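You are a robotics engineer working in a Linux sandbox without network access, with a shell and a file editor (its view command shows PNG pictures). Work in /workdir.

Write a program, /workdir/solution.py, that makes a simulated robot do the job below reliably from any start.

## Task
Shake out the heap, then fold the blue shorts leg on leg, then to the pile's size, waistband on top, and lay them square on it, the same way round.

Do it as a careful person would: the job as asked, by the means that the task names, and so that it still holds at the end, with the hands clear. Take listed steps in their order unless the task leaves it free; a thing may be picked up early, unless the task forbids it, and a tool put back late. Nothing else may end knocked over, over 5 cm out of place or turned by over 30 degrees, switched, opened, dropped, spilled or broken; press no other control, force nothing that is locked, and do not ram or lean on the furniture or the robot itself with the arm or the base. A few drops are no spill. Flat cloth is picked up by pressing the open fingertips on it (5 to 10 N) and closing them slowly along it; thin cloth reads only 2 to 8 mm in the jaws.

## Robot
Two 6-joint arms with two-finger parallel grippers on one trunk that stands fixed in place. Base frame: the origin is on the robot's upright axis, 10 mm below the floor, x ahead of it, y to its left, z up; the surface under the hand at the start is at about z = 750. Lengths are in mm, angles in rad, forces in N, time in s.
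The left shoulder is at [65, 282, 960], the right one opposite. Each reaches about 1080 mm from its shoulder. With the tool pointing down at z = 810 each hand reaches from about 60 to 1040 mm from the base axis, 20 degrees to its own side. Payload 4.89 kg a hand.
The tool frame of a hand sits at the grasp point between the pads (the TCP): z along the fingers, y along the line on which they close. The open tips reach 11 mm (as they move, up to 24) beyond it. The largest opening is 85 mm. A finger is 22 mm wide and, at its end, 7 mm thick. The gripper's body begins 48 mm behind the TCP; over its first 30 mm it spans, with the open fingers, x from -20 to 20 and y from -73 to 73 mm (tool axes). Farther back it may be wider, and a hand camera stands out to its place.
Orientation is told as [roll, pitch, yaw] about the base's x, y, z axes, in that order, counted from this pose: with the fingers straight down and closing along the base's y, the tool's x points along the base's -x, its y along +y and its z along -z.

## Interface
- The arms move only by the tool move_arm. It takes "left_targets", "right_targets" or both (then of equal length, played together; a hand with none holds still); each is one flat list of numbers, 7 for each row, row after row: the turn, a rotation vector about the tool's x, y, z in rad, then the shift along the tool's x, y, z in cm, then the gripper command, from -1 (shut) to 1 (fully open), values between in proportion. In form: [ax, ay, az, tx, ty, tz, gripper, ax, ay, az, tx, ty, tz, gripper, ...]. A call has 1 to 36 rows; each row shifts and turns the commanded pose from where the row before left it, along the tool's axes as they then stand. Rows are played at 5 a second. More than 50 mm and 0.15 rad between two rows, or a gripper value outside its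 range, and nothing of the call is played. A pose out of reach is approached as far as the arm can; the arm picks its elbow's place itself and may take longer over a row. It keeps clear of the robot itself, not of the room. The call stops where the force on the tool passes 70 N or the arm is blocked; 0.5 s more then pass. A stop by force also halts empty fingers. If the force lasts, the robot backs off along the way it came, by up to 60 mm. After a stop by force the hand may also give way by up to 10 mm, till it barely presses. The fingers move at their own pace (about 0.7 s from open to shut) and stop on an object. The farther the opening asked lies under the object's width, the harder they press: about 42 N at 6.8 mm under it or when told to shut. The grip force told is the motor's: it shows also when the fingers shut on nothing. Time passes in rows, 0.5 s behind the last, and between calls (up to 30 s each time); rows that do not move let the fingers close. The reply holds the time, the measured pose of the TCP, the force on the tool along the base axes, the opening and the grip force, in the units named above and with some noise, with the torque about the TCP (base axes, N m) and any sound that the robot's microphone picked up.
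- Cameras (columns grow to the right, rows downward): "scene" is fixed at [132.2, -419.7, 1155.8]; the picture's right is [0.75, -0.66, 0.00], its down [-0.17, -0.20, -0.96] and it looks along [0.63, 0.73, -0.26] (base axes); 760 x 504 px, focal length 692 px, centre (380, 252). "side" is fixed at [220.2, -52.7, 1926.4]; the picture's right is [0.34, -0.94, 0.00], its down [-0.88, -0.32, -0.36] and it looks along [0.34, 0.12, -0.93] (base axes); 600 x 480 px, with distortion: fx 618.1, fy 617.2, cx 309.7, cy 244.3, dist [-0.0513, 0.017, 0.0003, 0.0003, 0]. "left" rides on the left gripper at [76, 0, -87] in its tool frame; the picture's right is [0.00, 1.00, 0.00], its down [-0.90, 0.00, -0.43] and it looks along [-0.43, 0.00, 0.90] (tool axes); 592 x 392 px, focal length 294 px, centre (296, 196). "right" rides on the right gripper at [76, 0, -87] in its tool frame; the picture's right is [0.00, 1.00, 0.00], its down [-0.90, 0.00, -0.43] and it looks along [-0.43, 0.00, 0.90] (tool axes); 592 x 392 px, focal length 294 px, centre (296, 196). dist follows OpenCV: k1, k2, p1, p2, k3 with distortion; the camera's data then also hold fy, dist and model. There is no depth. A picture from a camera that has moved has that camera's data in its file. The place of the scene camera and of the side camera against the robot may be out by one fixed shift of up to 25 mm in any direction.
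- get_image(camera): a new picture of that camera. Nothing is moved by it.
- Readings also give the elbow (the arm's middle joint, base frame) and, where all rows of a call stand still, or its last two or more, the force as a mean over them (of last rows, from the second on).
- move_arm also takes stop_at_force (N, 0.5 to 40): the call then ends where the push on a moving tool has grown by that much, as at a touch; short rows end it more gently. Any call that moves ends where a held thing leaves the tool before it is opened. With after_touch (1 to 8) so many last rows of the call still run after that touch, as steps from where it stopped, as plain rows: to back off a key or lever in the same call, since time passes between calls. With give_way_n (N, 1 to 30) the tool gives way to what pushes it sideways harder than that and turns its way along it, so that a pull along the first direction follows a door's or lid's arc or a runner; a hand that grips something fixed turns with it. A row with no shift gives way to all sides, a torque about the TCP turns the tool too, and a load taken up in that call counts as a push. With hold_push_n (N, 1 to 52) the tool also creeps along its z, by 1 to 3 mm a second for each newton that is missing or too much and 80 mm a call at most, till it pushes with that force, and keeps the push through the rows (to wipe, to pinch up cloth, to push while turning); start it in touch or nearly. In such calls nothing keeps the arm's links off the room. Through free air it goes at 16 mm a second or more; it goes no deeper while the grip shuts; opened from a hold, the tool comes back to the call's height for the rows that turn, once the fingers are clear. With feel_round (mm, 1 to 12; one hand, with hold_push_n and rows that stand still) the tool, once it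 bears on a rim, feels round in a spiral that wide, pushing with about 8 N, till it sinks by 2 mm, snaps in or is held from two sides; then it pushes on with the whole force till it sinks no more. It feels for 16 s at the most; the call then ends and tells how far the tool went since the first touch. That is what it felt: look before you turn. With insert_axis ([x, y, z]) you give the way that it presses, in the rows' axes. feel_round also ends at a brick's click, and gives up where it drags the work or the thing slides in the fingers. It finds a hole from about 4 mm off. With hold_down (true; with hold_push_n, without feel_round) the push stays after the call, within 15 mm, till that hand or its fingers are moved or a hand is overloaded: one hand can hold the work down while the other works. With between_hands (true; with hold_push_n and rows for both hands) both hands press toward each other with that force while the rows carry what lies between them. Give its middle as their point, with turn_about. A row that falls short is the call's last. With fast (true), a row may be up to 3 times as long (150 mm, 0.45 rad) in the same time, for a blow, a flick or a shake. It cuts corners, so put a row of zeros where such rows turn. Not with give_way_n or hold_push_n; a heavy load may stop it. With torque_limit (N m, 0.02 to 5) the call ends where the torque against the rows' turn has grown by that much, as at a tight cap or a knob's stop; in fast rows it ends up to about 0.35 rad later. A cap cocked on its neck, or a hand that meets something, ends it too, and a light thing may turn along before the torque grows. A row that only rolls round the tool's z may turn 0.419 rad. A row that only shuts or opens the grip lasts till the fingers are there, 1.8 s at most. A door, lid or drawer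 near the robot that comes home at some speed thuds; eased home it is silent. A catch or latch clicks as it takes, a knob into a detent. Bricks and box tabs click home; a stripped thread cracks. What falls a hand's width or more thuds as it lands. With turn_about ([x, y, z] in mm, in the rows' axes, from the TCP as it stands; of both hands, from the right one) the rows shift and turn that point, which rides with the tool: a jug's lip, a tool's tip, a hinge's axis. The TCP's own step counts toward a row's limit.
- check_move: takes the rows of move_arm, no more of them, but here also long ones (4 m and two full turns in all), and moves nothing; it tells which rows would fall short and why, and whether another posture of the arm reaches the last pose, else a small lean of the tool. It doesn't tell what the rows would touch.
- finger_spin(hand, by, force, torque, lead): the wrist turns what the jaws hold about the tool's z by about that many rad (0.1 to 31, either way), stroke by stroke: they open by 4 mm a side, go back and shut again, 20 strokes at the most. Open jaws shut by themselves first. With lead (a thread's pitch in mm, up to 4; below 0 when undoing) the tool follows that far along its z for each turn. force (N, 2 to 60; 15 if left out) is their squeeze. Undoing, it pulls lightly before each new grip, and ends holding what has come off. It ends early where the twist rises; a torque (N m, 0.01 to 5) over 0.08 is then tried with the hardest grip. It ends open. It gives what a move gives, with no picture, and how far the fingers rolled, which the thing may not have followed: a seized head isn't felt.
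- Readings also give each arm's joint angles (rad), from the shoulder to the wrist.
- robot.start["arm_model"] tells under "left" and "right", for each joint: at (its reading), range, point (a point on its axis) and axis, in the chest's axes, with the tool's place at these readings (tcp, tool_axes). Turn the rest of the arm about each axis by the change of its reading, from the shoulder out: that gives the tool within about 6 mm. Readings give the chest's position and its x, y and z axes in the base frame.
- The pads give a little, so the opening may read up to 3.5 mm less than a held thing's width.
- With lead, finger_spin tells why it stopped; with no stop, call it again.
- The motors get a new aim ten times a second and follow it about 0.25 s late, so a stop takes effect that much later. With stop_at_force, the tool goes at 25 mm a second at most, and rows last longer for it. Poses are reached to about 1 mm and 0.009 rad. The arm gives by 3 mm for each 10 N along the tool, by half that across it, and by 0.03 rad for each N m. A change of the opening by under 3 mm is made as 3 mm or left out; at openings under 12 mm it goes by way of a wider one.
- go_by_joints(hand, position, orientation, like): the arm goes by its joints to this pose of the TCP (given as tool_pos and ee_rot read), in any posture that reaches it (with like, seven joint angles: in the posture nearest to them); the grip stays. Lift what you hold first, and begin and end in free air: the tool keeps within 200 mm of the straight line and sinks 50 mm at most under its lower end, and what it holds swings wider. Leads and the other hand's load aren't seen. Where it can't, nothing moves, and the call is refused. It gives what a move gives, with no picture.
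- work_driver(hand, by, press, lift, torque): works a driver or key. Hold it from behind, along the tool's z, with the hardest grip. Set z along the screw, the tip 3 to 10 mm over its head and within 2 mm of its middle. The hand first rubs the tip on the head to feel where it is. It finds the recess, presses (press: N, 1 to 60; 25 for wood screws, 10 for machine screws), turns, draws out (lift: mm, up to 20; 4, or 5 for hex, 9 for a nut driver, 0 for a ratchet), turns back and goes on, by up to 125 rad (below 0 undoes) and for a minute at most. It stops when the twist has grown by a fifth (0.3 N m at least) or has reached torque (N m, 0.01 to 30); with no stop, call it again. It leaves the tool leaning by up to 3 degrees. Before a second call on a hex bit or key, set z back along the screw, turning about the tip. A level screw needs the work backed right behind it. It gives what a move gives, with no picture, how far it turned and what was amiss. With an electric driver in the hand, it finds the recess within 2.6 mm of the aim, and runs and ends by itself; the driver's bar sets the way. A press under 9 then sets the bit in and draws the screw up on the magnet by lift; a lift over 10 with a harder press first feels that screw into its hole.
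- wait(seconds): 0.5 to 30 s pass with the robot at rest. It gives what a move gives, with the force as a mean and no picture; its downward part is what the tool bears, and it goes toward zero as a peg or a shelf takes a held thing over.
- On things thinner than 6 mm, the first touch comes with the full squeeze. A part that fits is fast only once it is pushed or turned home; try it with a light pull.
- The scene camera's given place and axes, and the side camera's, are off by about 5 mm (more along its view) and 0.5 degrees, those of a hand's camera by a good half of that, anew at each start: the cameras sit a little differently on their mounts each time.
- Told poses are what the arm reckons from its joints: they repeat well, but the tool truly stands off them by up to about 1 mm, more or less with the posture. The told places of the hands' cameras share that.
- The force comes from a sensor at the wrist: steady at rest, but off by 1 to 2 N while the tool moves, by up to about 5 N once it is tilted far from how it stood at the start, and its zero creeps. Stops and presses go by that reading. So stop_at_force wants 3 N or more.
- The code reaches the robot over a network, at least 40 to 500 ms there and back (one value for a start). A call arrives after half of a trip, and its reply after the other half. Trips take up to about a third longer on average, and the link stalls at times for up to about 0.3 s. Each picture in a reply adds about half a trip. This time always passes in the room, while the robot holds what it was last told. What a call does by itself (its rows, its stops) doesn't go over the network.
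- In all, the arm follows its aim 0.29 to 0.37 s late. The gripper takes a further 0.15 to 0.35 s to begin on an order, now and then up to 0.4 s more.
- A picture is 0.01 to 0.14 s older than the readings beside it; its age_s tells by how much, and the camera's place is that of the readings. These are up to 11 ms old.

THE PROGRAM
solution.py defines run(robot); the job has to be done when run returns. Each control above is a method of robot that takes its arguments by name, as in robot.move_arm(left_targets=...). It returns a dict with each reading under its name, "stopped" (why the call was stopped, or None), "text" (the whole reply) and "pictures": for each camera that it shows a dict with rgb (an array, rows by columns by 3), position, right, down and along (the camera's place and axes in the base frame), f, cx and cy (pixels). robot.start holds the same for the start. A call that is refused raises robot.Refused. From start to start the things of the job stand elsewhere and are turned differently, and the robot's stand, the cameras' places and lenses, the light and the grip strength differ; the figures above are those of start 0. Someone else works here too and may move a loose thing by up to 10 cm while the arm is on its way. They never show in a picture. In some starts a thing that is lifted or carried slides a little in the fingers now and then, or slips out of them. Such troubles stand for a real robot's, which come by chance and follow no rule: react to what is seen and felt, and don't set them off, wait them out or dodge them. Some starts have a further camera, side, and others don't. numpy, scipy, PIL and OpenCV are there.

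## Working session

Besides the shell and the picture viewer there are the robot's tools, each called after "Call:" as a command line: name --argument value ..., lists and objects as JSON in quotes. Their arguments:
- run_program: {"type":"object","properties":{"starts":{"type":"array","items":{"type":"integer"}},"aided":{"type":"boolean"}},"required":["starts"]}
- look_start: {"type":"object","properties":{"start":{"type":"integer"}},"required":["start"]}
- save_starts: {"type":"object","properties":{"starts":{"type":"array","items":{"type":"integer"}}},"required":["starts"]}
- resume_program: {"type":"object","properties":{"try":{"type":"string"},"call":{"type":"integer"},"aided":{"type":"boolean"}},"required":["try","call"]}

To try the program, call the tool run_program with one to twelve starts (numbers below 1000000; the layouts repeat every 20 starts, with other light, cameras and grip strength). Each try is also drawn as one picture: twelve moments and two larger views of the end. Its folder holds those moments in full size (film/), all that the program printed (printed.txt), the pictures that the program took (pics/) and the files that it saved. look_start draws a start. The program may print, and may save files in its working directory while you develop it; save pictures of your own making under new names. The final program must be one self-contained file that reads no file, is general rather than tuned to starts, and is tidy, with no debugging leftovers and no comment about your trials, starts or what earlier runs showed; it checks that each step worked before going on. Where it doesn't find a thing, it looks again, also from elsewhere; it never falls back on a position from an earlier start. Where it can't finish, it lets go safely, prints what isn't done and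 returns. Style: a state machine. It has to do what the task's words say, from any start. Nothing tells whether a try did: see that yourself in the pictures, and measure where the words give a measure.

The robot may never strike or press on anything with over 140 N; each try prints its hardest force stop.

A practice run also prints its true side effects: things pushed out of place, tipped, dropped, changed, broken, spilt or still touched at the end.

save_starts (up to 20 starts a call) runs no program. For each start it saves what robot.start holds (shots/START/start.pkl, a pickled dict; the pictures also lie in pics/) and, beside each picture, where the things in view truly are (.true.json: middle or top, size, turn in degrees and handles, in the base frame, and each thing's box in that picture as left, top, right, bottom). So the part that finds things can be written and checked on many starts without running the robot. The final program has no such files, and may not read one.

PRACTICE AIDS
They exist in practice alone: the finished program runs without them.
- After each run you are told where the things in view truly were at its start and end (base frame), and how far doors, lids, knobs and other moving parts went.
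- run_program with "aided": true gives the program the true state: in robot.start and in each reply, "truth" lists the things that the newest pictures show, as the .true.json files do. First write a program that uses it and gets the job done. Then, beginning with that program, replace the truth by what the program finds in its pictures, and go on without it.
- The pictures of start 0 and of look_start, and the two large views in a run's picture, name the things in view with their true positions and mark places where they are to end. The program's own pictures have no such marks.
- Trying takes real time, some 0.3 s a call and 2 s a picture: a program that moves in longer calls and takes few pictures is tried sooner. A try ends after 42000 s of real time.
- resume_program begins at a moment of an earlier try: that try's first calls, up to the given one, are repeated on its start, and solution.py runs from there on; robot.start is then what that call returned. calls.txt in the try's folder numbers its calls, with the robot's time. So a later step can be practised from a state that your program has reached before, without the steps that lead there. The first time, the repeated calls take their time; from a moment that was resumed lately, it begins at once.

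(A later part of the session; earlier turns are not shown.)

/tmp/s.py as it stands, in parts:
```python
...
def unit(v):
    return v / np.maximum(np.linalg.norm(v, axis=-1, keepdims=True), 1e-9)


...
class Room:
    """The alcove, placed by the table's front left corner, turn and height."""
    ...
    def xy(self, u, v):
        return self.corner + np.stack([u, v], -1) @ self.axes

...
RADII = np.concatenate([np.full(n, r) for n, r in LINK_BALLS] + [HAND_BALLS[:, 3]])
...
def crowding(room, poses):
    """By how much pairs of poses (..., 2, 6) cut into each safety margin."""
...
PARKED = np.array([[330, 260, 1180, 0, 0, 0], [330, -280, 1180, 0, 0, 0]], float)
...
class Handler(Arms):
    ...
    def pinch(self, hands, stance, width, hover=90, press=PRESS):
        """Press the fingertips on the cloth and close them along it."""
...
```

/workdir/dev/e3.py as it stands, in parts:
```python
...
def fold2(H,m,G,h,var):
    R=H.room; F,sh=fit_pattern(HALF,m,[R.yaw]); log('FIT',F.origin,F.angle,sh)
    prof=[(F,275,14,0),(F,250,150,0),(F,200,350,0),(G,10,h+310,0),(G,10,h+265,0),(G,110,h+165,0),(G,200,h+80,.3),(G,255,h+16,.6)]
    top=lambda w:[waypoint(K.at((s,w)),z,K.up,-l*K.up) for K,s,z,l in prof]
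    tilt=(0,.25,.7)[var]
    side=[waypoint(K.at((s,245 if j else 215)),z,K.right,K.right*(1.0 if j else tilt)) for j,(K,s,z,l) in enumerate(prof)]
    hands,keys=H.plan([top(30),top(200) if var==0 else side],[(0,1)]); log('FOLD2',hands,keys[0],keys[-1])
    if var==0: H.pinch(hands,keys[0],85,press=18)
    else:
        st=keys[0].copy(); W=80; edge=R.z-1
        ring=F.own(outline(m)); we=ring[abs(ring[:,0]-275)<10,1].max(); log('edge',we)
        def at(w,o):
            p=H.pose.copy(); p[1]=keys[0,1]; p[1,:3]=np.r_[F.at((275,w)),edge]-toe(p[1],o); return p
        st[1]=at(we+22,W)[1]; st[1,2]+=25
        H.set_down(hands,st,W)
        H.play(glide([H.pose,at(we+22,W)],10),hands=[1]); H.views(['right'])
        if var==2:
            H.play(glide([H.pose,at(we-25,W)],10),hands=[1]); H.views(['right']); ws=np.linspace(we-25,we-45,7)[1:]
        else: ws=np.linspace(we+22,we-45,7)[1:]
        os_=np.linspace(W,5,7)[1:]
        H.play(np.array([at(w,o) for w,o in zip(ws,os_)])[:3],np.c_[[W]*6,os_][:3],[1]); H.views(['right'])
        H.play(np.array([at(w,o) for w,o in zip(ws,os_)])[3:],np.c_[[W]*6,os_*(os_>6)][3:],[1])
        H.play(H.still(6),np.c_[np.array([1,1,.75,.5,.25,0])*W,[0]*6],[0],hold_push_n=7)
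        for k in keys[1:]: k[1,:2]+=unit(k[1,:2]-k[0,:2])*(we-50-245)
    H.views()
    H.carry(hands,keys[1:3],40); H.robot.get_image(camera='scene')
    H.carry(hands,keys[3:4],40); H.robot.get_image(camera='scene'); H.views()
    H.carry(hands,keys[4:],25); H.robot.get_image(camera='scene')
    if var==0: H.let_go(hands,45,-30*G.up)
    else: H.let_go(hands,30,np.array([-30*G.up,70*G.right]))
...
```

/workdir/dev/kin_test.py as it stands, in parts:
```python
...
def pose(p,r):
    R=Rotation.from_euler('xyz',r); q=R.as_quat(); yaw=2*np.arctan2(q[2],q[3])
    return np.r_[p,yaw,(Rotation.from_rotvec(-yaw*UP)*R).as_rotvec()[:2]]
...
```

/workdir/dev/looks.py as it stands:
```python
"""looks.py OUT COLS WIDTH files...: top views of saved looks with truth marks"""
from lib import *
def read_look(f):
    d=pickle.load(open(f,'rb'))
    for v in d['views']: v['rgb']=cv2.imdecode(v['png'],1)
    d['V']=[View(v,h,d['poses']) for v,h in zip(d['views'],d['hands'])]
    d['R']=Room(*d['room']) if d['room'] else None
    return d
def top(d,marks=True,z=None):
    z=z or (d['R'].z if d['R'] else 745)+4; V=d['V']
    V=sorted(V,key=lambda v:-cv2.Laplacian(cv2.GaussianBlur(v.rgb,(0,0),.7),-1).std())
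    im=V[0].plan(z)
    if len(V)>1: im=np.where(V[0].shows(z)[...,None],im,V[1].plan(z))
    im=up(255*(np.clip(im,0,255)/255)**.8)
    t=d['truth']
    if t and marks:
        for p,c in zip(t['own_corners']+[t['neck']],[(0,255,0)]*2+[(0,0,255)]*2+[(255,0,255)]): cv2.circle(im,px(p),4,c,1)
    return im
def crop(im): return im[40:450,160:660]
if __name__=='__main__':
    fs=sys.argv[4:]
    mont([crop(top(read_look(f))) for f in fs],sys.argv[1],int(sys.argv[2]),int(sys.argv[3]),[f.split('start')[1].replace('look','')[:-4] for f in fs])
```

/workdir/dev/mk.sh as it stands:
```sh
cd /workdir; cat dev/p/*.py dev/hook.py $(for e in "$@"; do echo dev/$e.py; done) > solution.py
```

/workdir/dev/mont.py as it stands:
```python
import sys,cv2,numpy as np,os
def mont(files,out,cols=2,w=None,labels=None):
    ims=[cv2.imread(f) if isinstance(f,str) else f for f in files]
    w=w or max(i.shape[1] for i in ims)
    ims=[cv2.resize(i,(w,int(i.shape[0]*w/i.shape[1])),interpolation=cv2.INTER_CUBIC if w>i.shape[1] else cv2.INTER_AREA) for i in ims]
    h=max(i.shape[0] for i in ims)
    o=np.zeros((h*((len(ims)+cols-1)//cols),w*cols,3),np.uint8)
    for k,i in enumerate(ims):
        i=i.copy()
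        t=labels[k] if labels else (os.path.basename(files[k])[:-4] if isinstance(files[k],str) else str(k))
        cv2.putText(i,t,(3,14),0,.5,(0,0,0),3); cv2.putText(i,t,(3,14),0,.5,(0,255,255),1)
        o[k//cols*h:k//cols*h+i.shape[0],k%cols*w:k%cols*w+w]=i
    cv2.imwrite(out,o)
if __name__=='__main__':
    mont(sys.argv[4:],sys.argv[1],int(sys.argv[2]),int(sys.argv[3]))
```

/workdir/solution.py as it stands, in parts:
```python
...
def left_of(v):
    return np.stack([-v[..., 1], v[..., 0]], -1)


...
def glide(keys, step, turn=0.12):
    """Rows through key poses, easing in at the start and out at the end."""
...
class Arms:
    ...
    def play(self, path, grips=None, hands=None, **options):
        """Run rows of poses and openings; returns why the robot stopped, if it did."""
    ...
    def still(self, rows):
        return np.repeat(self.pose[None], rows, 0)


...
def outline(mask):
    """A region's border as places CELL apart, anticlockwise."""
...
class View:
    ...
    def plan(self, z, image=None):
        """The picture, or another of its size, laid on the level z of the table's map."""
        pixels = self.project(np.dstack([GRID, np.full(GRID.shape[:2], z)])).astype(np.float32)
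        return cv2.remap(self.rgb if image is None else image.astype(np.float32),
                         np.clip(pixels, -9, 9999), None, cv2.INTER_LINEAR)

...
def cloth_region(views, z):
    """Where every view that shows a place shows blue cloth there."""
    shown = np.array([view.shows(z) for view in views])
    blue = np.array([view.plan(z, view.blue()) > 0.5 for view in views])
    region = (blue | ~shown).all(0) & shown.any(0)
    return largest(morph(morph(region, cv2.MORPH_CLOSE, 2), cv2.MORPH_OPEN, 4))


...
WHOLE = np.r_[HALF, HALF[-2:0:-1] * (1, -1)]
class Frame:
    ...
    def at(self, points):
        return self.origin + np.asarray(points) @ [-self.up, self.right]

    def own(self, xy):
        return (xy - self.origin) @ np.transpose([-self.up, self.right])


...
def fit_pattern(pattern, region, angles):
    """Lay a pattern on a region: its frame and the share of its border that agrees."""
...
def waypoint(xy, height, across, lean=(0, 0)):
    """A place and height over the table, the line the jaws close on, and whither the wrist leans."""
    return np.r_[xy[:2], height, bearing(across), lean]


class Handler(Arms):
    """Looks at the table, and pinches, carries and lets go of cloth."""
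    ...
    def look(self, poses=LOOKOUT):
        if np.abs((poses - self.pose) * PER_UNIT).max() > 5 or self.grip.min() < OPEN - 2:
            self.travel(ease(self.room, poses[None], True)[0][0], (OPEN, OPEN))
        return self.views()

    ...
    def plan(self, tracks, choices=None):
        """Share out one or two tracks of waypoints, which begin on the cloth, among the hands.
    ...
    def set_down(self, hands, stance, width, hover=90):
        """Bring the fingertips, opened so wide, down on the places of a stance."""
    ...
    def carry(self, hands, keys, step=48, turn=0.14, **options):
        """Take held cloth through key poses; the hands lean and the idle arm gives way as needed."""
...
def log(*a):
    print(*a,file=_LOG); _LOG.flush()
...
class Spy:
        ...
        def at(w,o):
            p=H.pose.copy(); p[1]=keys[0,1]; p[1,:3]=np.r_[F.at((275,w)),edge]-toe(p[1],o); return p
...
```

```bash
cd /workdir/dev; cat >> lib.py <<'EOF'
def why(R,pose):
    n=len(RADII); names=[]
    for h in 'LR': names+=[h+' strain '+s for s in('far','near','radius','sing','yaw')]+[f'{h} room {i}' for i in range(n)]+[f'{h} table {i}' for i in range(n-4)]+[f'{h} self {i}' for i in range(7)]
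    names+=[f'mutual {i}' for i in range(n)]
    c=crowding(R,pose); return [(names[i],int(c[i])) for i in np.argsort(-c)[:3] if c[i]>1]
EOF
python3 - <<'EOF'
from lib import *
R=Room((206.92,572.37),.08,739.2)
for u,v,h in ((340,1000,10),(340,900,10),(340,900,300),(300,700,350),(350,360,350),(110,330,58)):
  for l in (0,.25,.5,.7,1.0):
    out=[]
    for f in (-.5,0,.5):
        p=PARKED.copy(); p[0]=[600,420,1200,0,0,0]; p[1]=[*R.xy(u,v),R.z+h,.08,l,f]; out.append([w for w in why(R,p) if w[0][0]=='R'][:1])
    print(u,v,h,l,out)
EOF
```

```text
340 1000 10 0 [[('R room 15', 20)], [('R room 15', 27)], [('R room 15', 37)]]
340 1000 10 0.25 [[('R room 15', 61)], [('R room 15', 77)], [('R room 15', 90)]]
340 1000 10 0.5 [[('R room 14', 89)], [('R room 15', 125)], [('R room 15', 141)]]
340 1000 10 0.7 [[('R room 14', 118)], [('R room 14', 141)], [('R room 14', 157)]]
340 1000 10 1.0 [[('R room 13', 148)], [('R room 13', 168)], [('R room 13', 166)]]
340 900 10 0 [[], [], []]
340 900 10 0.25 [[], [], []]
340 900 10 0.5 [[('R room 15', 33)], [('R room 15', 49)], [('R room 15', 57)]]
340 900 10 0.7 [[('R room 14', 54)], [('R room 15', 83)], [('R room 15', 94)]]
340 900 10 1.0 [[('R room 14', 85)], [('R room 14', 113)], [('R room 14', 124)]]
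340 900 300 0 [[], [], [('R room 19', 44)]]
340 900 300 0.25 [[], [], [('R room 19', 39)]]
340 900 300 0.5 [[('R room 15', 33)], [('R room 15', 49)], [('R room 15', 57)]]
340 900 300 0.7 [[('R room 15', 61)], [('R room 15', 83)], [('R room 15', 94)]]
340 900 300 1.0 [[('R room 15', 99)], [('R room 15', 130)], [('R room 15', 142)]]
300 700 350 0 [[], [], [('R room 20', 66)]]
300 700 350 0.25 [[], [], [('R room 20', 65)]]
300 700 350 0.5 [[], [], [('R room 20', 51)]]
300 700 350 0.7 [[], [], [('R room 20', 22)]]
300 700 350 1.0 [[], [], []]
350 360 350 0 [[], [('R strain far', 53)], [('R strain far', 147)]]
350 360 350 0.25 [[], [], [('R strain far', 99)]]
350 360 350 0.5 [[], [], [('R room 15', 70)]]
350 360 350 0.7 [[], [], [('R room 15', 38)]]
350 360 350 1.0 [[], [], [('R strain sing', 13)]]
110 330 58 0 [[], [], []]
110 330 58 0.25 [[], [], []]
110 330 58 0.5 [[], [], []]
110 330 58 0.7 [[], [], []]
110 330 58 1.0 [[], [], [('R strain sing', 13)]]
```

```bash
cd /workdir; python3 - <<'EOF'
s=open('dev/e3.py').read()
s=s.replace("tilt=(0,.25,.7)[var]","tilt=0.03").replace("K.right*(1.0 if j else tilt)","K.right*(.9 if j>2 else tilt)").replace("245 if j else 215","245 if j>2 else 215")
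s=s.replace("top(200) if var==0 else side","top(195) if var!=1 else side").replace("if var==0: H.pinch(hands,keys[0],85,press=18)","if var!=1: H.pinch(hands,keys[0],85,press=18 if var==0 else 7)")
s=s.replace("        for k in keys[1:]: k[1,:2]+=unit(k[1,:2]-k[0,:2])*(we-50-245)\n","        for j,k in enumerate(keys): k[1,:2]+=unit(k[1,:2]-k[0,:2])*(we-50-(245 if j>2 else 215))\n")
s=s.replace("if var==0: H.let_go","if var!=1: H.let_go")
open('dev/e3.py','w').write(s)
EOF
sh dev/mk.sh e3; cp solution.py /tmp/s.py; for v in 0 2 1; do sed "s/^    var={.*; log('VAR'/    var=$v; log('VAR'/" /tmp/s.py > solution.py; python3 dev/fake.py 28 runs/005_start28/look03.pkl; done; cut -c1-200 /tmp/fk/log.txt; cp /tmp/s.py solution.py
```

```text
28 t 27
28 t 27
28 t 31
VAR 1 Mon Jan  4 00:17:37 2027
#1 t2.6 w0 n9 {'fast': True}  | l [422, 169, 1380] F[0, 0, 0] o85.0 | r [421, -171, 1379] F[0, 0, 0] o85.0 
      T [[598, 28, 735], [614, -88, 735], [723, -91, 738], [736, 58, 736], [674, -52, 735]] 0.18 855.0
LOOK 1 call 3
FIT [ 888.48 -139.46] 0.031078285824088888 0.7977598
FOLD2 [0, 1] [[ 614.54 -177.99  753.2    -1.54    0.     -0.04]
 [ 620.29 -362.9   753.2     0.03    0.03   -0.21]] [[342.65 472.01 797.2   -1.62  -0.03   0.21]
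 [331.4  257.3  797.2   -0.05   0.88  -0.09]]
edge 254.0621848806989
#4 t5.4 w0 n10 {'fast': True}  | l [615, -178, 857] F[0, 0, 0] o80.0 | r [620, -376, 860] F[0, 0, 0] o80.0 
#5 t7.4 w0 n6   | l [615, -178, 767] F[0, 0, 0] o80.0 | r [620, -377, 771] F[0, 0, 0] o80.0 
#6 t8.8 w0 n3   | r [618, -378, 754] F[0, 0, 0] o80.0 
LOOK 2 call 7
#8 t10.2 w0 n3   | r [616, -363, 762] F[0, 0, 0] o42.5 
LOOK 3 call 9
#10 t11.6 w0 n3   | r [615, -349, 764] F[0, 0, 0] o4.0 
#11 t13.6 w0 n6 {'hold_push_n': 7}  | l [615, -178, 767] F[0, 0, 0] o4.0 
LOOK 4 call 13
#14 t16.4 w0 n10   | l [682, -174, 1112] F[0, 0, 0] o4.0 | r [690, -349, 1113] F[0, 0, 0] o4.0 
#16 t20.8 w0 n18   | l [584, 454, 1114] F[0, 0, 0] o4.0 | r [573, 267, 1107] F[0, 0, 0] o4.0 
LOOK 5 call 19
#20 t25.0 w0 n17   | l [344, 467, 821] F[0, 0, 0] o4.0 | r [329, 279, 812] F[0, 0, 0] o4.0 
#22 t26.0 w0 n1   | l [344, 467, 821] F[0, 0, 0] o30.0 | r [329, 279, 812] F[0, 0, 0] o30.0 
#23 t28.2 w0 n7   | l [315, 468, 910] F[0, 0, 0] o30.0 | r [326, 209, 902] F[0, 0, 0] o30.0 
#24 t31.0 w0 n10 {'fast': True}  | l [421, 170, 1379] F[0, 0, 0] o85.0 | r [421, -171, 1379] F[0, 0, 0] o85.0 
LOOK 6 call 26
```

Call:
resume_program --try "005_start28" --call 73 --aided true

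```text
start 28: the program ran to its end; ended at 202 s after 21 calls; force stops 0; side effects: none; picture: runs/006_start28/film.png
truly, at the start (base frame, mm): blue shorts middle [647.0, 21.0, 772.0], its own corners (two of the hem, then the upper outer ends) [[598.0, 28.0, 740.0], [614.0, -88.0, 740.0], [723.0, -91.0, 744.0], [736.0, 58.0, 742.0]], the middle of its top edge [674.0, -52.0, 741.0], 18% lying open; folded shorts middle [454.0, 342.0, 772.0], turned -93.0 degrees; folded shorts middle [448.0, 338.0, 756.0], turned -95.0 degrees; work board middle [459.0, 339.0, 744.0], turned -94.0 degrees; work board middle [868.0, 166.0, 1364.0], turned -85.0 degrees
truly, at the end (base frame, mm): blue shorts middle [409.0, 374.0, 793.0], its own corners (two of the hem, then the upper outer ends) [[391.0, 283.0, 787.0], [465.0, 211.0, 785.0], [556.0, 367.0, 800.0], [559.0, 321.0, 814.0]], the middle of its top edge [575.0, 483.0, 797.0], 29% lying open; work board middle [868.0, 166.0, 1364.0], turned -85.0 degrees
truly, parts that move: letter box lock of flat 7 turns from 0 (shut) to 90 (open) degrees: 0 at the start, 0 to 0 on the way, 0 at the end; letter box door of flat 8 turns from 0 (shut) to 88 (open) degrees: 0 at the start, 0 to 0 on the way, 0 at the end; letter box door of flat 7 turns from 0 (shut) to 88 (open) degrees: 0 at the start, 0 to 0 on the way, 0 at the end; letter flap of flat 8 turns from 0 (shut) to 80 (open) degrees: -0 at the start, -0 to -0 on the way, -0 at the end; letter flap of flat 7 turns from 0 (shut) to 80 (open) degrees: -0 at the start, -0 to -0 on the way, -0 at the end; letter box door of flat 5 turns from 0 (shut) to 88 (open) degrees: 0 at the start, 0 to 0 on the way, 0 at the end; letter flap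 of flat 5 turns from 0 (shut) to 80 (open) degrees: -0 at the start, -0 to -0 on the way, -0 at the end
```

```bash
cd /workdir; sed -n '58,80p' runs/005_start28/calls.txt | cut -c1-100; ls runs | tail -2
```

```text
58 142.0 s move_arm
59 142.2 s get_image
60 142.4 s get_image
61 142.7 s get_image
62 143.0 s get_image
63 146.8 s move_arm
64 148.8 s move_arm
65 154.4 s move_arm
66 157.3 s move_arm
67 157.5 s get_image
68 160.3 s move_arm
69 160.5 s get_image
70 160.8 s get_image
71 162.4 s move_arm
72 164.7 s move_arm
73 168.1 s move_arm
74 168.3 s get_image
75 168.6 s get_image
76 171.8 s move_arm
77 173.9 s move_arm
78 179.5 s move_arm
79 179.7 s get_image
80 180.0 s get_image
005_start28
006_start28
```

Call:
resume_program --try "005_start28" --call 74 --aided true

```text
start 28: the program ran to its end; ended at 207 s after 26 calls; force stops 0; side effects: none; picture: runs/007_start28/film.png
truly, at the start (base frame, mm): blue shorts middle [647.0, 21.0, 772.0], its own corners (two of the hem, then the upper outer ends) [[598.0, 28.0, 740.0], [614.0, -88.0, 740.0], [723.0, -91.0, 744.0], [736.0, 58.0, 742.0]], the middle of its top edge [674.0, -52.0, 741.0], 18% lying open; folded shorts middle [454.0, 342.0, 772.0], turned -93.0 degrees; folded shorts middle [448.0, 338.0, 756.0], turned -95.0 degrees; work board middle [459.0, 339.0, 744.0], turned -94.0 degrees; work board middle [868.0, 166.0, 1364.0], turned -85.0 degrees
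truly, at the end (base frame, mm): blue shorts middle [395.0, 363.0, 791.0], its own corners (two of the hem, then the upper outer ends) [[372.0, 253.0, 784.0], [426.0, 194.0, 786.0], [514.0, 349.0, 801.0], [564.0, 322.0, 791.0]], the middle of its top edge [568.0, 484.0, 801.0], 29% lying open; work board middle [868.0, 166.0, 1364.0], turned -85.0 degrees
truly, parts that move: letter box door of flat 7 turns from 0 (shut) to 88 (open) degrees: 0 at the start, 0 to 0 on the way, 0 at the end; letter flap of flat 7 turns from 0 (shut) to 80 (open) degrees: -0 at the start, -0 to -0 on the way, -0 at the end; letter box lock of flat 7 turns from 0 (shut) to 90 (open) degrees: 0 at the start, 0 to 0 on the way, 0 at the end; letter box door of flat 5 turns from 0 (shut) to 88 (open) degrees: 0 at the start, 0 to 0 on the way, 0 at the end; letter flap of flat 5 turns from 0 (shut) to 80 (open) degrees: -0 at the start, -0 to -0 on the way, -0 at the end; letter box door of flat 8 turns from 0 (shut) to 88 (open) degrees: 0 at the start, 0 to 0 on the way, 0 at the end; letter flap of flat 8 turns from 0 (shut) to 80 (open) degrees: -0 at the start, -0 to -0 on the way, -0 at the end
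```

```bash
cd /workdir; for r in 006 007; do cut -c1-170 runs/${r}_start28/log.txt | grep -v LOOK; done; python3 dev/mont.py v/b.jpg 5 400 $(ls runs/006_start28/pics/*.png | tail -10 | sed -n '1,4p;6,8p;10p') $(ls runs/007_start28/pics/*.png | tail -12)
```

```text
VAR 0 Mon Jan  4 00:20:59 2027
FIT [ 888.49 -138.41] 0.03378289070601514 0.7997298
FOLD2 [0, 1] [[ 614.66 -177.68  753.2    -1.54    0.     -0.04]
 [ 620.23 -342.59  753.2     1.6     0.     -0.07]] [[342.65 472.01 797.2   -1.62  -0.04   0.21]
 [334.02 307.23 797.2    1.52  -0.39  -0.36]]
#3 t172.0 w131 n10 {'fast': True}  | l [613, -175, 852] F[0.0, 0.2, -0.2] o85.1 | r [617, -342, 853] F[0.2, 0.0, 1.3] o85.1
      T [[474, -400, 753], [438, -458, 741], [868, -286, 756], [871, -321, 770], [883, -165, 752]] 0.45 787.0
#4 t174.0 w137 n6   | l [613, -175, 762] F[-0.1, -0.3, -0.3] o85.1 | r [616, -342, 764] F[-0.1, -0.3, 0.9] o85.1
      T [[474, -399, 753], [438, -458, 741], [868, -286, 756], [871, -321, 770], [882, -165, 753]] 0.45 788.0
#5 t179.8 w198 n6 {'hold_push_n': 18}  | l [616, -176, 768] F[3.3, -0.9, 18.8] o10.0 | r [616, -341, 770] F[-3.4, -0.3, 17.6] o11.1
      T [[505, -383, 751], [460, -451, 741], [844, -281, 758], [829, -301, 789], [849, -159, 758]] 0.39 793.0
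#8 t183.4 w236 n10   | l [684, -174, 1105] F[0.5, -3.8, -3.1] o8.9 | r [692, -342, 1109] F[-0.1, 3.0, -0.3] o8.5
      T [[659, -366, 969], [684, -434, 913], [701, -278, 847], [751, -306, 874], [717, -165, 850]] 0.08 1124.0
#10 t188.2 w283 n18   | l [588, 455, 1108] F[0.5, -1.8, -1.7] o8.9 | r [577, 287, 1113] F[-0.4, 1.0, -1.4] o8.5
      T [[549, 275, 966], [585, 218, 909], [597, 360, 847], [656, 323, 884], [629, 471, 855]] 0.09 1125.0
#14 t193.4 w338 n17   | l [344, 468, 820] F[1.3, -1.7, 0.8] o8.9 | r [325, 299, 823] F[-0.5, 1.2, 7.1] o8.5
      T [[391, 283, 787], [465, 211, 785], [555, 368, 800], [557, 326, 821], [575, 483, 800]] 0.27 838.0
#16 t195.9 w371 n1   | l [344, 468, 821] F[0.1, 0.0, -0.8] o44.8 | r [325, 300, 822] F[-1.3, -0.9, 1.2] o45.1
      T [[391, 283, 787], [465, 211, 785], [557, 368, 800], [566, 321, 803], [576, 485, 796]] 0.28 835.0
#17 t198.1 w390 n6   | l [316, 469, 910] F[0.1, 0.1, -0.9] o44.8 | r [297, 299, 909] F[-0.8, -0.6, 0.7] o45.1
      T [[391, 283, 787], [465, 211, 785], [556, 367, 800], [558, 322, 814], [575, 483, 797]] 0.29 828.0
#18 t201.1 w393 n11 {'fast': True}  | l [421, 168, 1377] F[0.6, -0.1, -0.6] o84.7 | r [424, -174, 1377] F[-0.4, 0.3, 0.2] o85.1
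      T [[391, 283, 787], [465, 211, 785], [556, 367, 800], [559, 321, 814], [575, 483, 797]] 0.29 828.0
VAR 1 Mon Jan  4 00:26:07 2027
FIT [ 888.73 -138.84] 0.032658754757228285 0.80269754
FOLD2 [0, 1] [[ 614.85 -177.81  753.2    -1.54    0.     -0.04]
 [ 620.9  -362.71  753.2     0.03    0.03   -0.21]] [[342.65 472.01 797.2   -1.62  -0.03   0.2 ]
 [331.4  257.3  797.2   -0.05   0.88  -0.09]]
edge 254.25006524260627
#3 t172.1 w8 n10 {'fast': True}  | l [616, -177, 856] F[0.2, 0.0, -0.2] o80.3 | r [619, -375, 859] F[0.5, 0.0, 1.6] o80.3
      T [[474, -400, 753], [438, -458, 741], [868, -286, 756], [871, -321, 770], [883, -165, 752]] 0.45 787.0
#4 t174.2 w16 n6   | l [617, -177, 766] F[-0.1, -0.4, -0.3] o80.3 | r [619, -377, 769] F[-0.3, -0.3, 0.9] o80.3
      T [[474, -400, 753], [438, -458, 741], [868, -286, 756], [871, -321, 770], [882, -165, 752]] 0.45 787.0
#5 t175.7 w28 n3   | r [618, -377, 756] F[1.4, 0.5, 7.5] o80.7
      T [[474, -400, 753], [438, -458, 741], [868, -286, 756], [870, -321, 771], [882, -165, 752]] 0.45 787.0
#7 t177.5 w42 n3   | r [615, -362, 765] F[-0.7, 2.1, 9.2] o42.9
      T [[475, -400, 752], [446, -462, 741], [868, -287, 756], [869, -320, 774], [882, -165, 753]] 0.43 788.0
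#9 t181.1 w77 n3   | r [615, -348, 769] F[-0.6, 0.7, 12.6] o8.9
      T [[483, -394, 754], [472, -464, 741], [868, -287, 757], [863, -316, 782], [882, -166, 754]] 0.41 791.0
#10 t185.8 w130 n6 {'hold_push_n': 7}  | l [617, -178, 768] F[0.6, -1.7, 7.3] o7.0
      T [[483, -386, 753], [466, -454, 741], [850, -263, 757], [851, -291, 779], [846, -141, 756]] 0.38 792.0
#13 t189.3 w172 n10   | l [684, -176, 1108] F[0.3, -5.3, -3.9] o6.7 | r [691, -348, 1111] F[-0.4, 5.3, 0.2] o7.8
      T [[633, -377, 999], [696, -421, 963], [692, -316, 874], [777, -319, 890], [701, -190, 855]] 0.12 1133.0
#15 t194.1 w223 n18   | l [585, 454, 1114] F[0.3, -0.8, -2.4] o6.7 | r [573, 267, 1106] F[-2.1, -0.1, -0.4] o7.0
      T [[520, 258, 977], [607, 230, 945], [604, 335, 871], [676, 319, 900], [623, 458, 864]] 0.12 1126.0
#19 t199.3 w283 n17   | l [344, 468, 822] F[1.4, -0.9, -0.3] o6.7 | r [329, 279, 813] F[-1.6, -0.5, 1.9] o7.0
      T [[371, 257, 784], [422, 201, 788], [515, 350, 801], [564, 320, 794], [576, 479, 802]] 0.28 834.0
#21 t201.3 w309 n1   | l [344, 467, 822] F[0.3, 0.4, -0.9] o29.6 | r [329, 280, 814] F[-2.6, -0.2, 4.9] o30.0
      T [[371, 257, 784], [421, 200, 788], [518, 349, 801], [567, 319, 791], [577, 483, 798]] 0.29 832.0
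#22 t203.6 w329 n7   | l [316, 469, 911] F[0.5, 0.1, -0.7] o29.6 | r [326, 210, 903] F[-1.8, -1.3, 0.7] o30.0
      T [[372, 253, 784], [426, 194, 786], [514, 349, 801], [564, 322, 791], [568, 484, 801]] 0.29 827.0
#23 t206.5 w332 n10 {'fast': True}  | l [422, 169, 1379] F[0.2, -0.2, -0.5] o85.1 | r [420, -171, 1379] F[-0.2, 0.5, 0.1] o85.1
```

View /workdir/v/b.jpg

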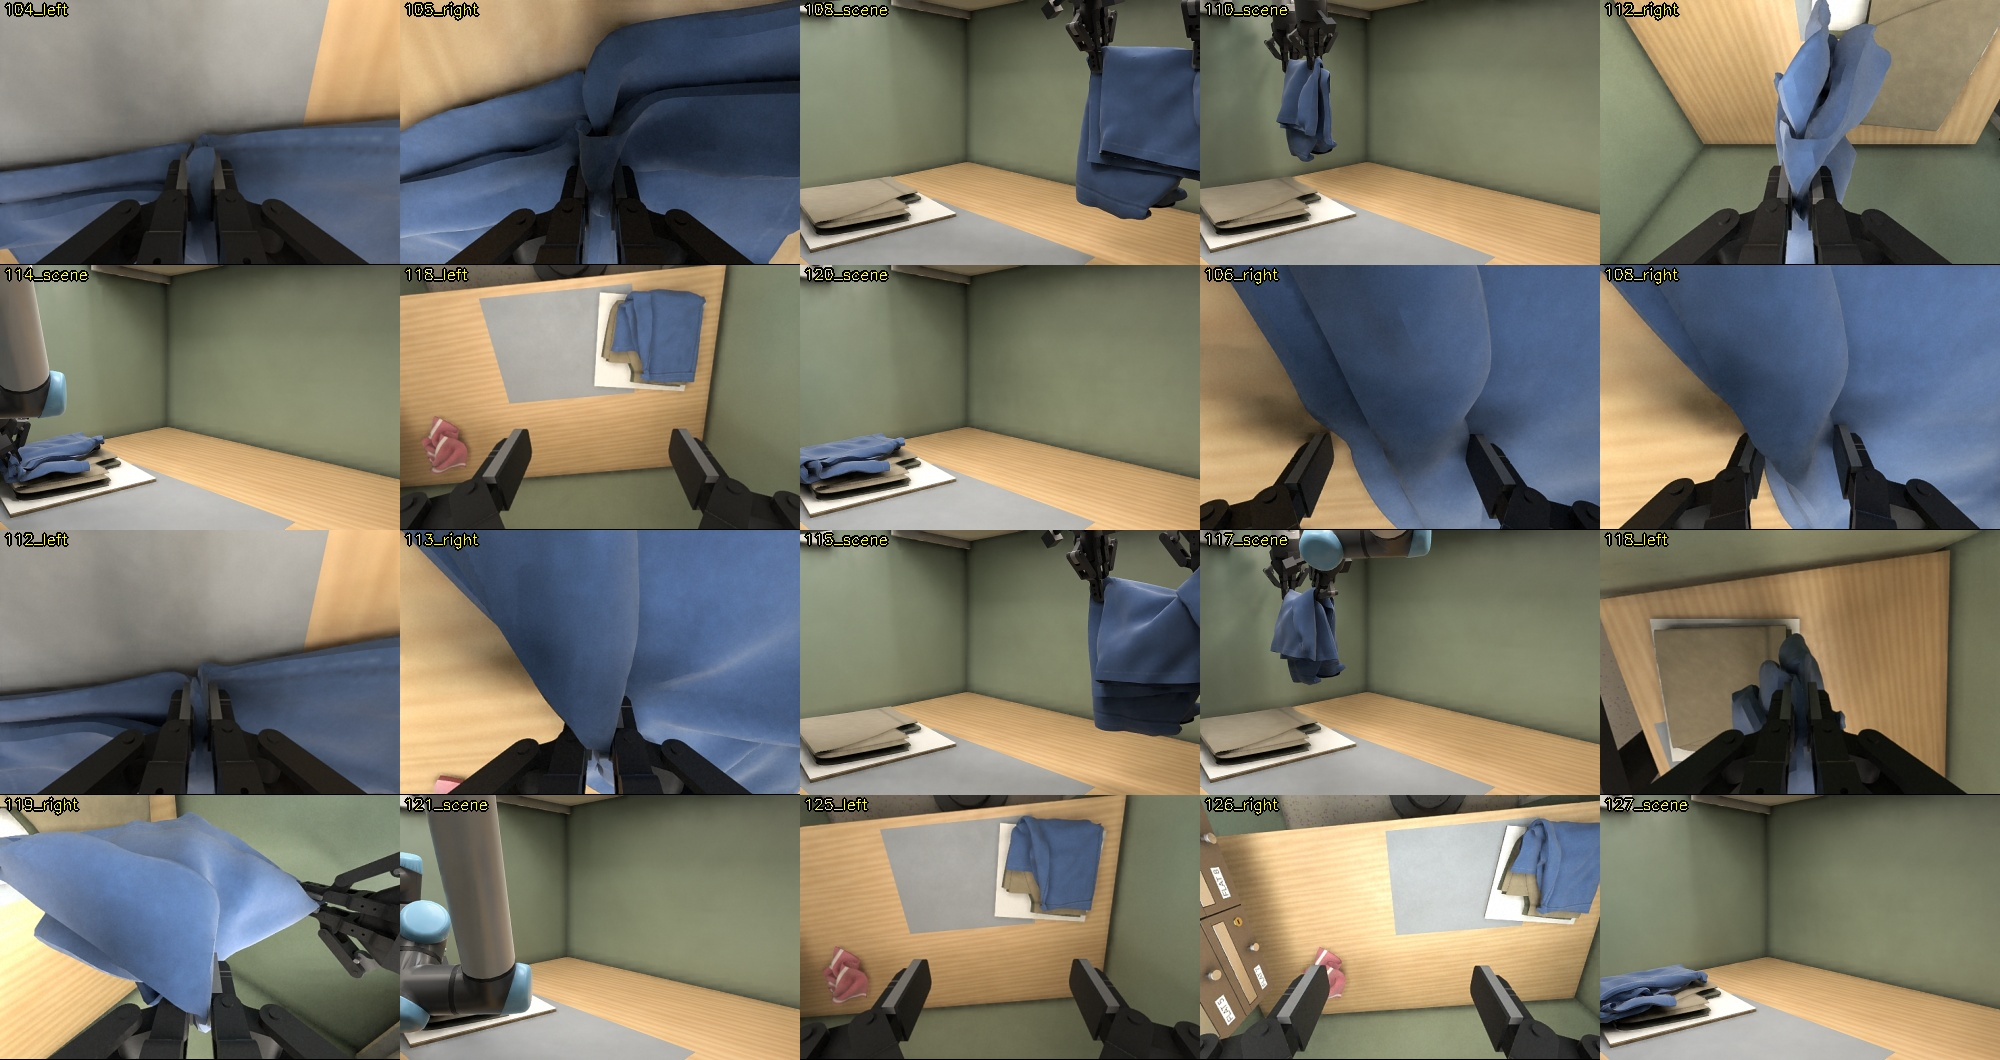

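```bash
cd /workdir
cat > dev/e4.py <<'EOF'
def resumed(robot,corner,yaw,z):
    H=Handler(robot); H.room=Room(corner,yaw,z); return H
def slide(H,pairs,press=3,width=50):
    tracks=[[waypoint(p,6,left_of(b-a)) for p in (a,b)] for a,b in pairs]
    hands,keys=H.plan(tracks); log('SLIDE',hands,keys[0])
    H.set_down(hands,keys[0],width)
    goal=H.pose.copy(); goal[hands,:2]+=(keys[1]-keys[0])[hands,:2]
    H.play(np.r_[H.still(2),glide([H.pose,goal],15)],hands=hands,hold_push_n=press)
    up=H.pose.copy(); up[hands,2]+=70; H.carry(hands,[up])
def edge(F,ring,s,side):
    r=F.own(ring); return side*(side*r[abs(r[:,0]-s)<6,1]).max()
@guarded
def run(robot):
    H=resumed(robot,(206.92,572.37),.08,739.2); R=H.room
    m=cloth_region(H.look(),R.z+5); F,sh=fit_pattern(WHOLE,m,[R.yaw])
    slide(H,[(F.at((s,w)),F.at((s,w+85))) for s,w in ((190,-160),(410,-180))])
    ring=outline(cloth_region(H.look(),R.z+5))
    slide(H,[(F.at((s,edge(F,ring,s,-1)+22)),F.at((s,w+22))) for s,w in ((190,-252),(420,-293))])
    ring=outline(cloth_region(H.look(),R.z+5))
    slide(H,[(F.at((70,k*110)),F.at((-15,k*215))) for k in (-1,1)],2,30)
    H.look()
EOF
sh dev/mk.sh e4; python3 dev/fake.py 28 runs/004_start28/look06.pkl
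```

```text
28 t 38
```

Call:
resume_program --try "004_start28" --call 60 --aided true

```text
start 28: the program ran to its end; ended at 183 s after 23 calls; force stops 0; side effects: none; picture: runs/008_start28/film.png
truly, at the start (base frame, mm): blue shorts middle [647.0, 21.0, 772.0], its own corners (two of the hem, then the upper outer ends) [[598.0, 28.0, 740.0], [614.0, -88.0, 740.0], [723.0, -91.0, 744.0], [736.0, 58.0, 742.0]], the middle of its top edge [674.0, -52.0, 741.0], 18% lying open; folded shorts middle [454.0, 342.0, 772.0], turned -93.0 degrees; folded shorts middle [448.0, 338.0, 756.0], turned -95.0 degrees; work board middle [459.0, 339.0, 744.0], turned -94.0 degrees; work board middle [868.0, 166.0, 1364.0], turned -85.0 degrees
truly, at the end (base frame, mm): blue shorts middle [713.0, -187.0, 744.0], its own corners (two of the hem, then the upper outer ends) [[458.0, 72.0, 753.0], [487.0, -468.0, 741.0], [951.0, -348.0, 757.0], [914.0, -7.0, 756.0]], the middle of its top edge [944.0, -156.0, 745.0], 88% lying open; work board middle [868.0, 166.0, 1364.0], turned -85.0 degrees
truly, parts that move: letter box door of flat 7 turns from 0 (shut) to 88 (open) degrees: 0 at the start, 0 to 0 on the way, 0 at the end; letter flap of flat 7 turns from 0 (shut) to 80 (open) degrees: -0 at the start, -0 to -0 on the way, -0 at the end
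```

```bash
cd /workdir; cut -c1-170 runs/008_start28/log.txt | grep -v "LOOK\|fast"; python3 dev/looks.py v/a.jpg 2 800 runs/008_start28/look0*.pkl
```

```text
SLIDE [0, 1] [[672.02  21.28 745.2   -1.48   0.     0.  ]
 [451.11  21.76 745.2   -1.48   0.     0.  ]]
      T [[429, 104, 741], [434, -457, 741], [858, -291, 767], [836, 53, 757], [875, -105, 746]] 0.9 783.0
#4 t148.2 w7 n6   | l [672, 22, 765] F[0.3, 0.0, -0.2] o50.3 | r [450, 21, 766] F[0.8, -0.2, 0.9] o50.0
      T [[429, 104, 741], [434, -457, 741], [858, -291, 767], [836, 53, 757], [875, -105, 746]] 0.9 783.0
#5 t150.9 w23 n9 {'hold_push_n': 3}  | l [679, -62, 763] F[0.4, 1.3, 3.5] o50.3 | r [457, -64, 763] F[-0.1, 1.0, 2.6] o50.0
      T [[397, 56, 753], [434, -457, 741], [859, -291, 767], [802, 27, 761], [877, -107, 746]] 0.81 788.0
#6 t152.4 w30 n3   | l [679, -62, 831] F[0.2, -0.1, -0.7] o50.3 | r [458, -64, 832] F[0.5, -0.5, 0.8] o50.0
      T [[397, 57, 753], [434, -457, 741], [859, -291, 767], [803, 29, 759], [877, -107, 747]] 0.81 787.0
SLIDE [1, 0] [[440.36  29.81 745.2   -1.48   0.     0.  ]
 [673.33   6.51 745.2   -1.48   0.     0.  ]]
#11 t161.2 w41 n6   | l [441, 31, 765] F[0.1, -0.4, 0.4] o50.3 | r [674, 6, 765] F[0.7, 0.1, 1.2] o50.0
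      T [[394, 55, 752], [434, -457, 741], [859, -291, 767], [803, 29, 759], [877, -107, 747]] 0.81 787.0
#12 t163.9 w58 n9 {'hold_push_n': 3}  | l [434, 112, 763] F[0.4, -2.1, 3.5] o50.3 | r [667, 90, 764] F[1.3, -1.2, 2.0] o50.0
      T [[387, 135, 752], [434, -457, 741], [859, -291, 767], [828, 54, 757], [873, -104, 746]] 0.91 772.0
#13 t165.3 w65 n3   | l [434, 113, 831] F[0.1, -0.3, -0.8] o50.3 | r [667, 90, 833] F[0.1, 0.1, 0.4] o50.0
      T [[387, 135, 752], [434, -457, 741], [859, -291, 767], [830, 53, 756], [873, -104, 745]] 0.91 772.0
SLIDE [0, 1] [[ 795.97  -17.92  745.2     0.98    0.      0.  ]
 [ 815.41 -237.06  745.2    -0.8     0.      0.  ]]
#18 t174.3 w75 n6   | l [796, -18, 766] F[0.4, 0.2, 1.1] o29.6 | r [815, -238, 768] F[0.9, 0.5, 0.8] o30.0
      T [[387, 135, 752], [434, -457, 741], [860, -290, 767], [831, 53, 756], [873, -104, 745]] 0.91 770.0
#19 t177.8 w99 n13 {'hold_push_n': 2}  | l [871, 93, 764] F[-0.7, -0.4, -0.8] o29.6 | r [909, -335, 766] F[-0.9, 1.8, 2.3] o30.0
      T [[455, 73, 753], [487, -468, 743], [957, -347, 752], [911, -4, 757], [941, -153, 745]] 0.89 766.0
#20 t179.3 w109 n3   | l [870, 94, 834] F[0.3, -0.3, -0.4] o29.6 | r [909, -335, 836] F[0.8, 0.3, 0.2] o30.0
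      T [[458, 72, 753], [487, -468, 741], [951, -348, 757], [914, -7, 756], [944, -156, 745]] 0.88 766.0
```

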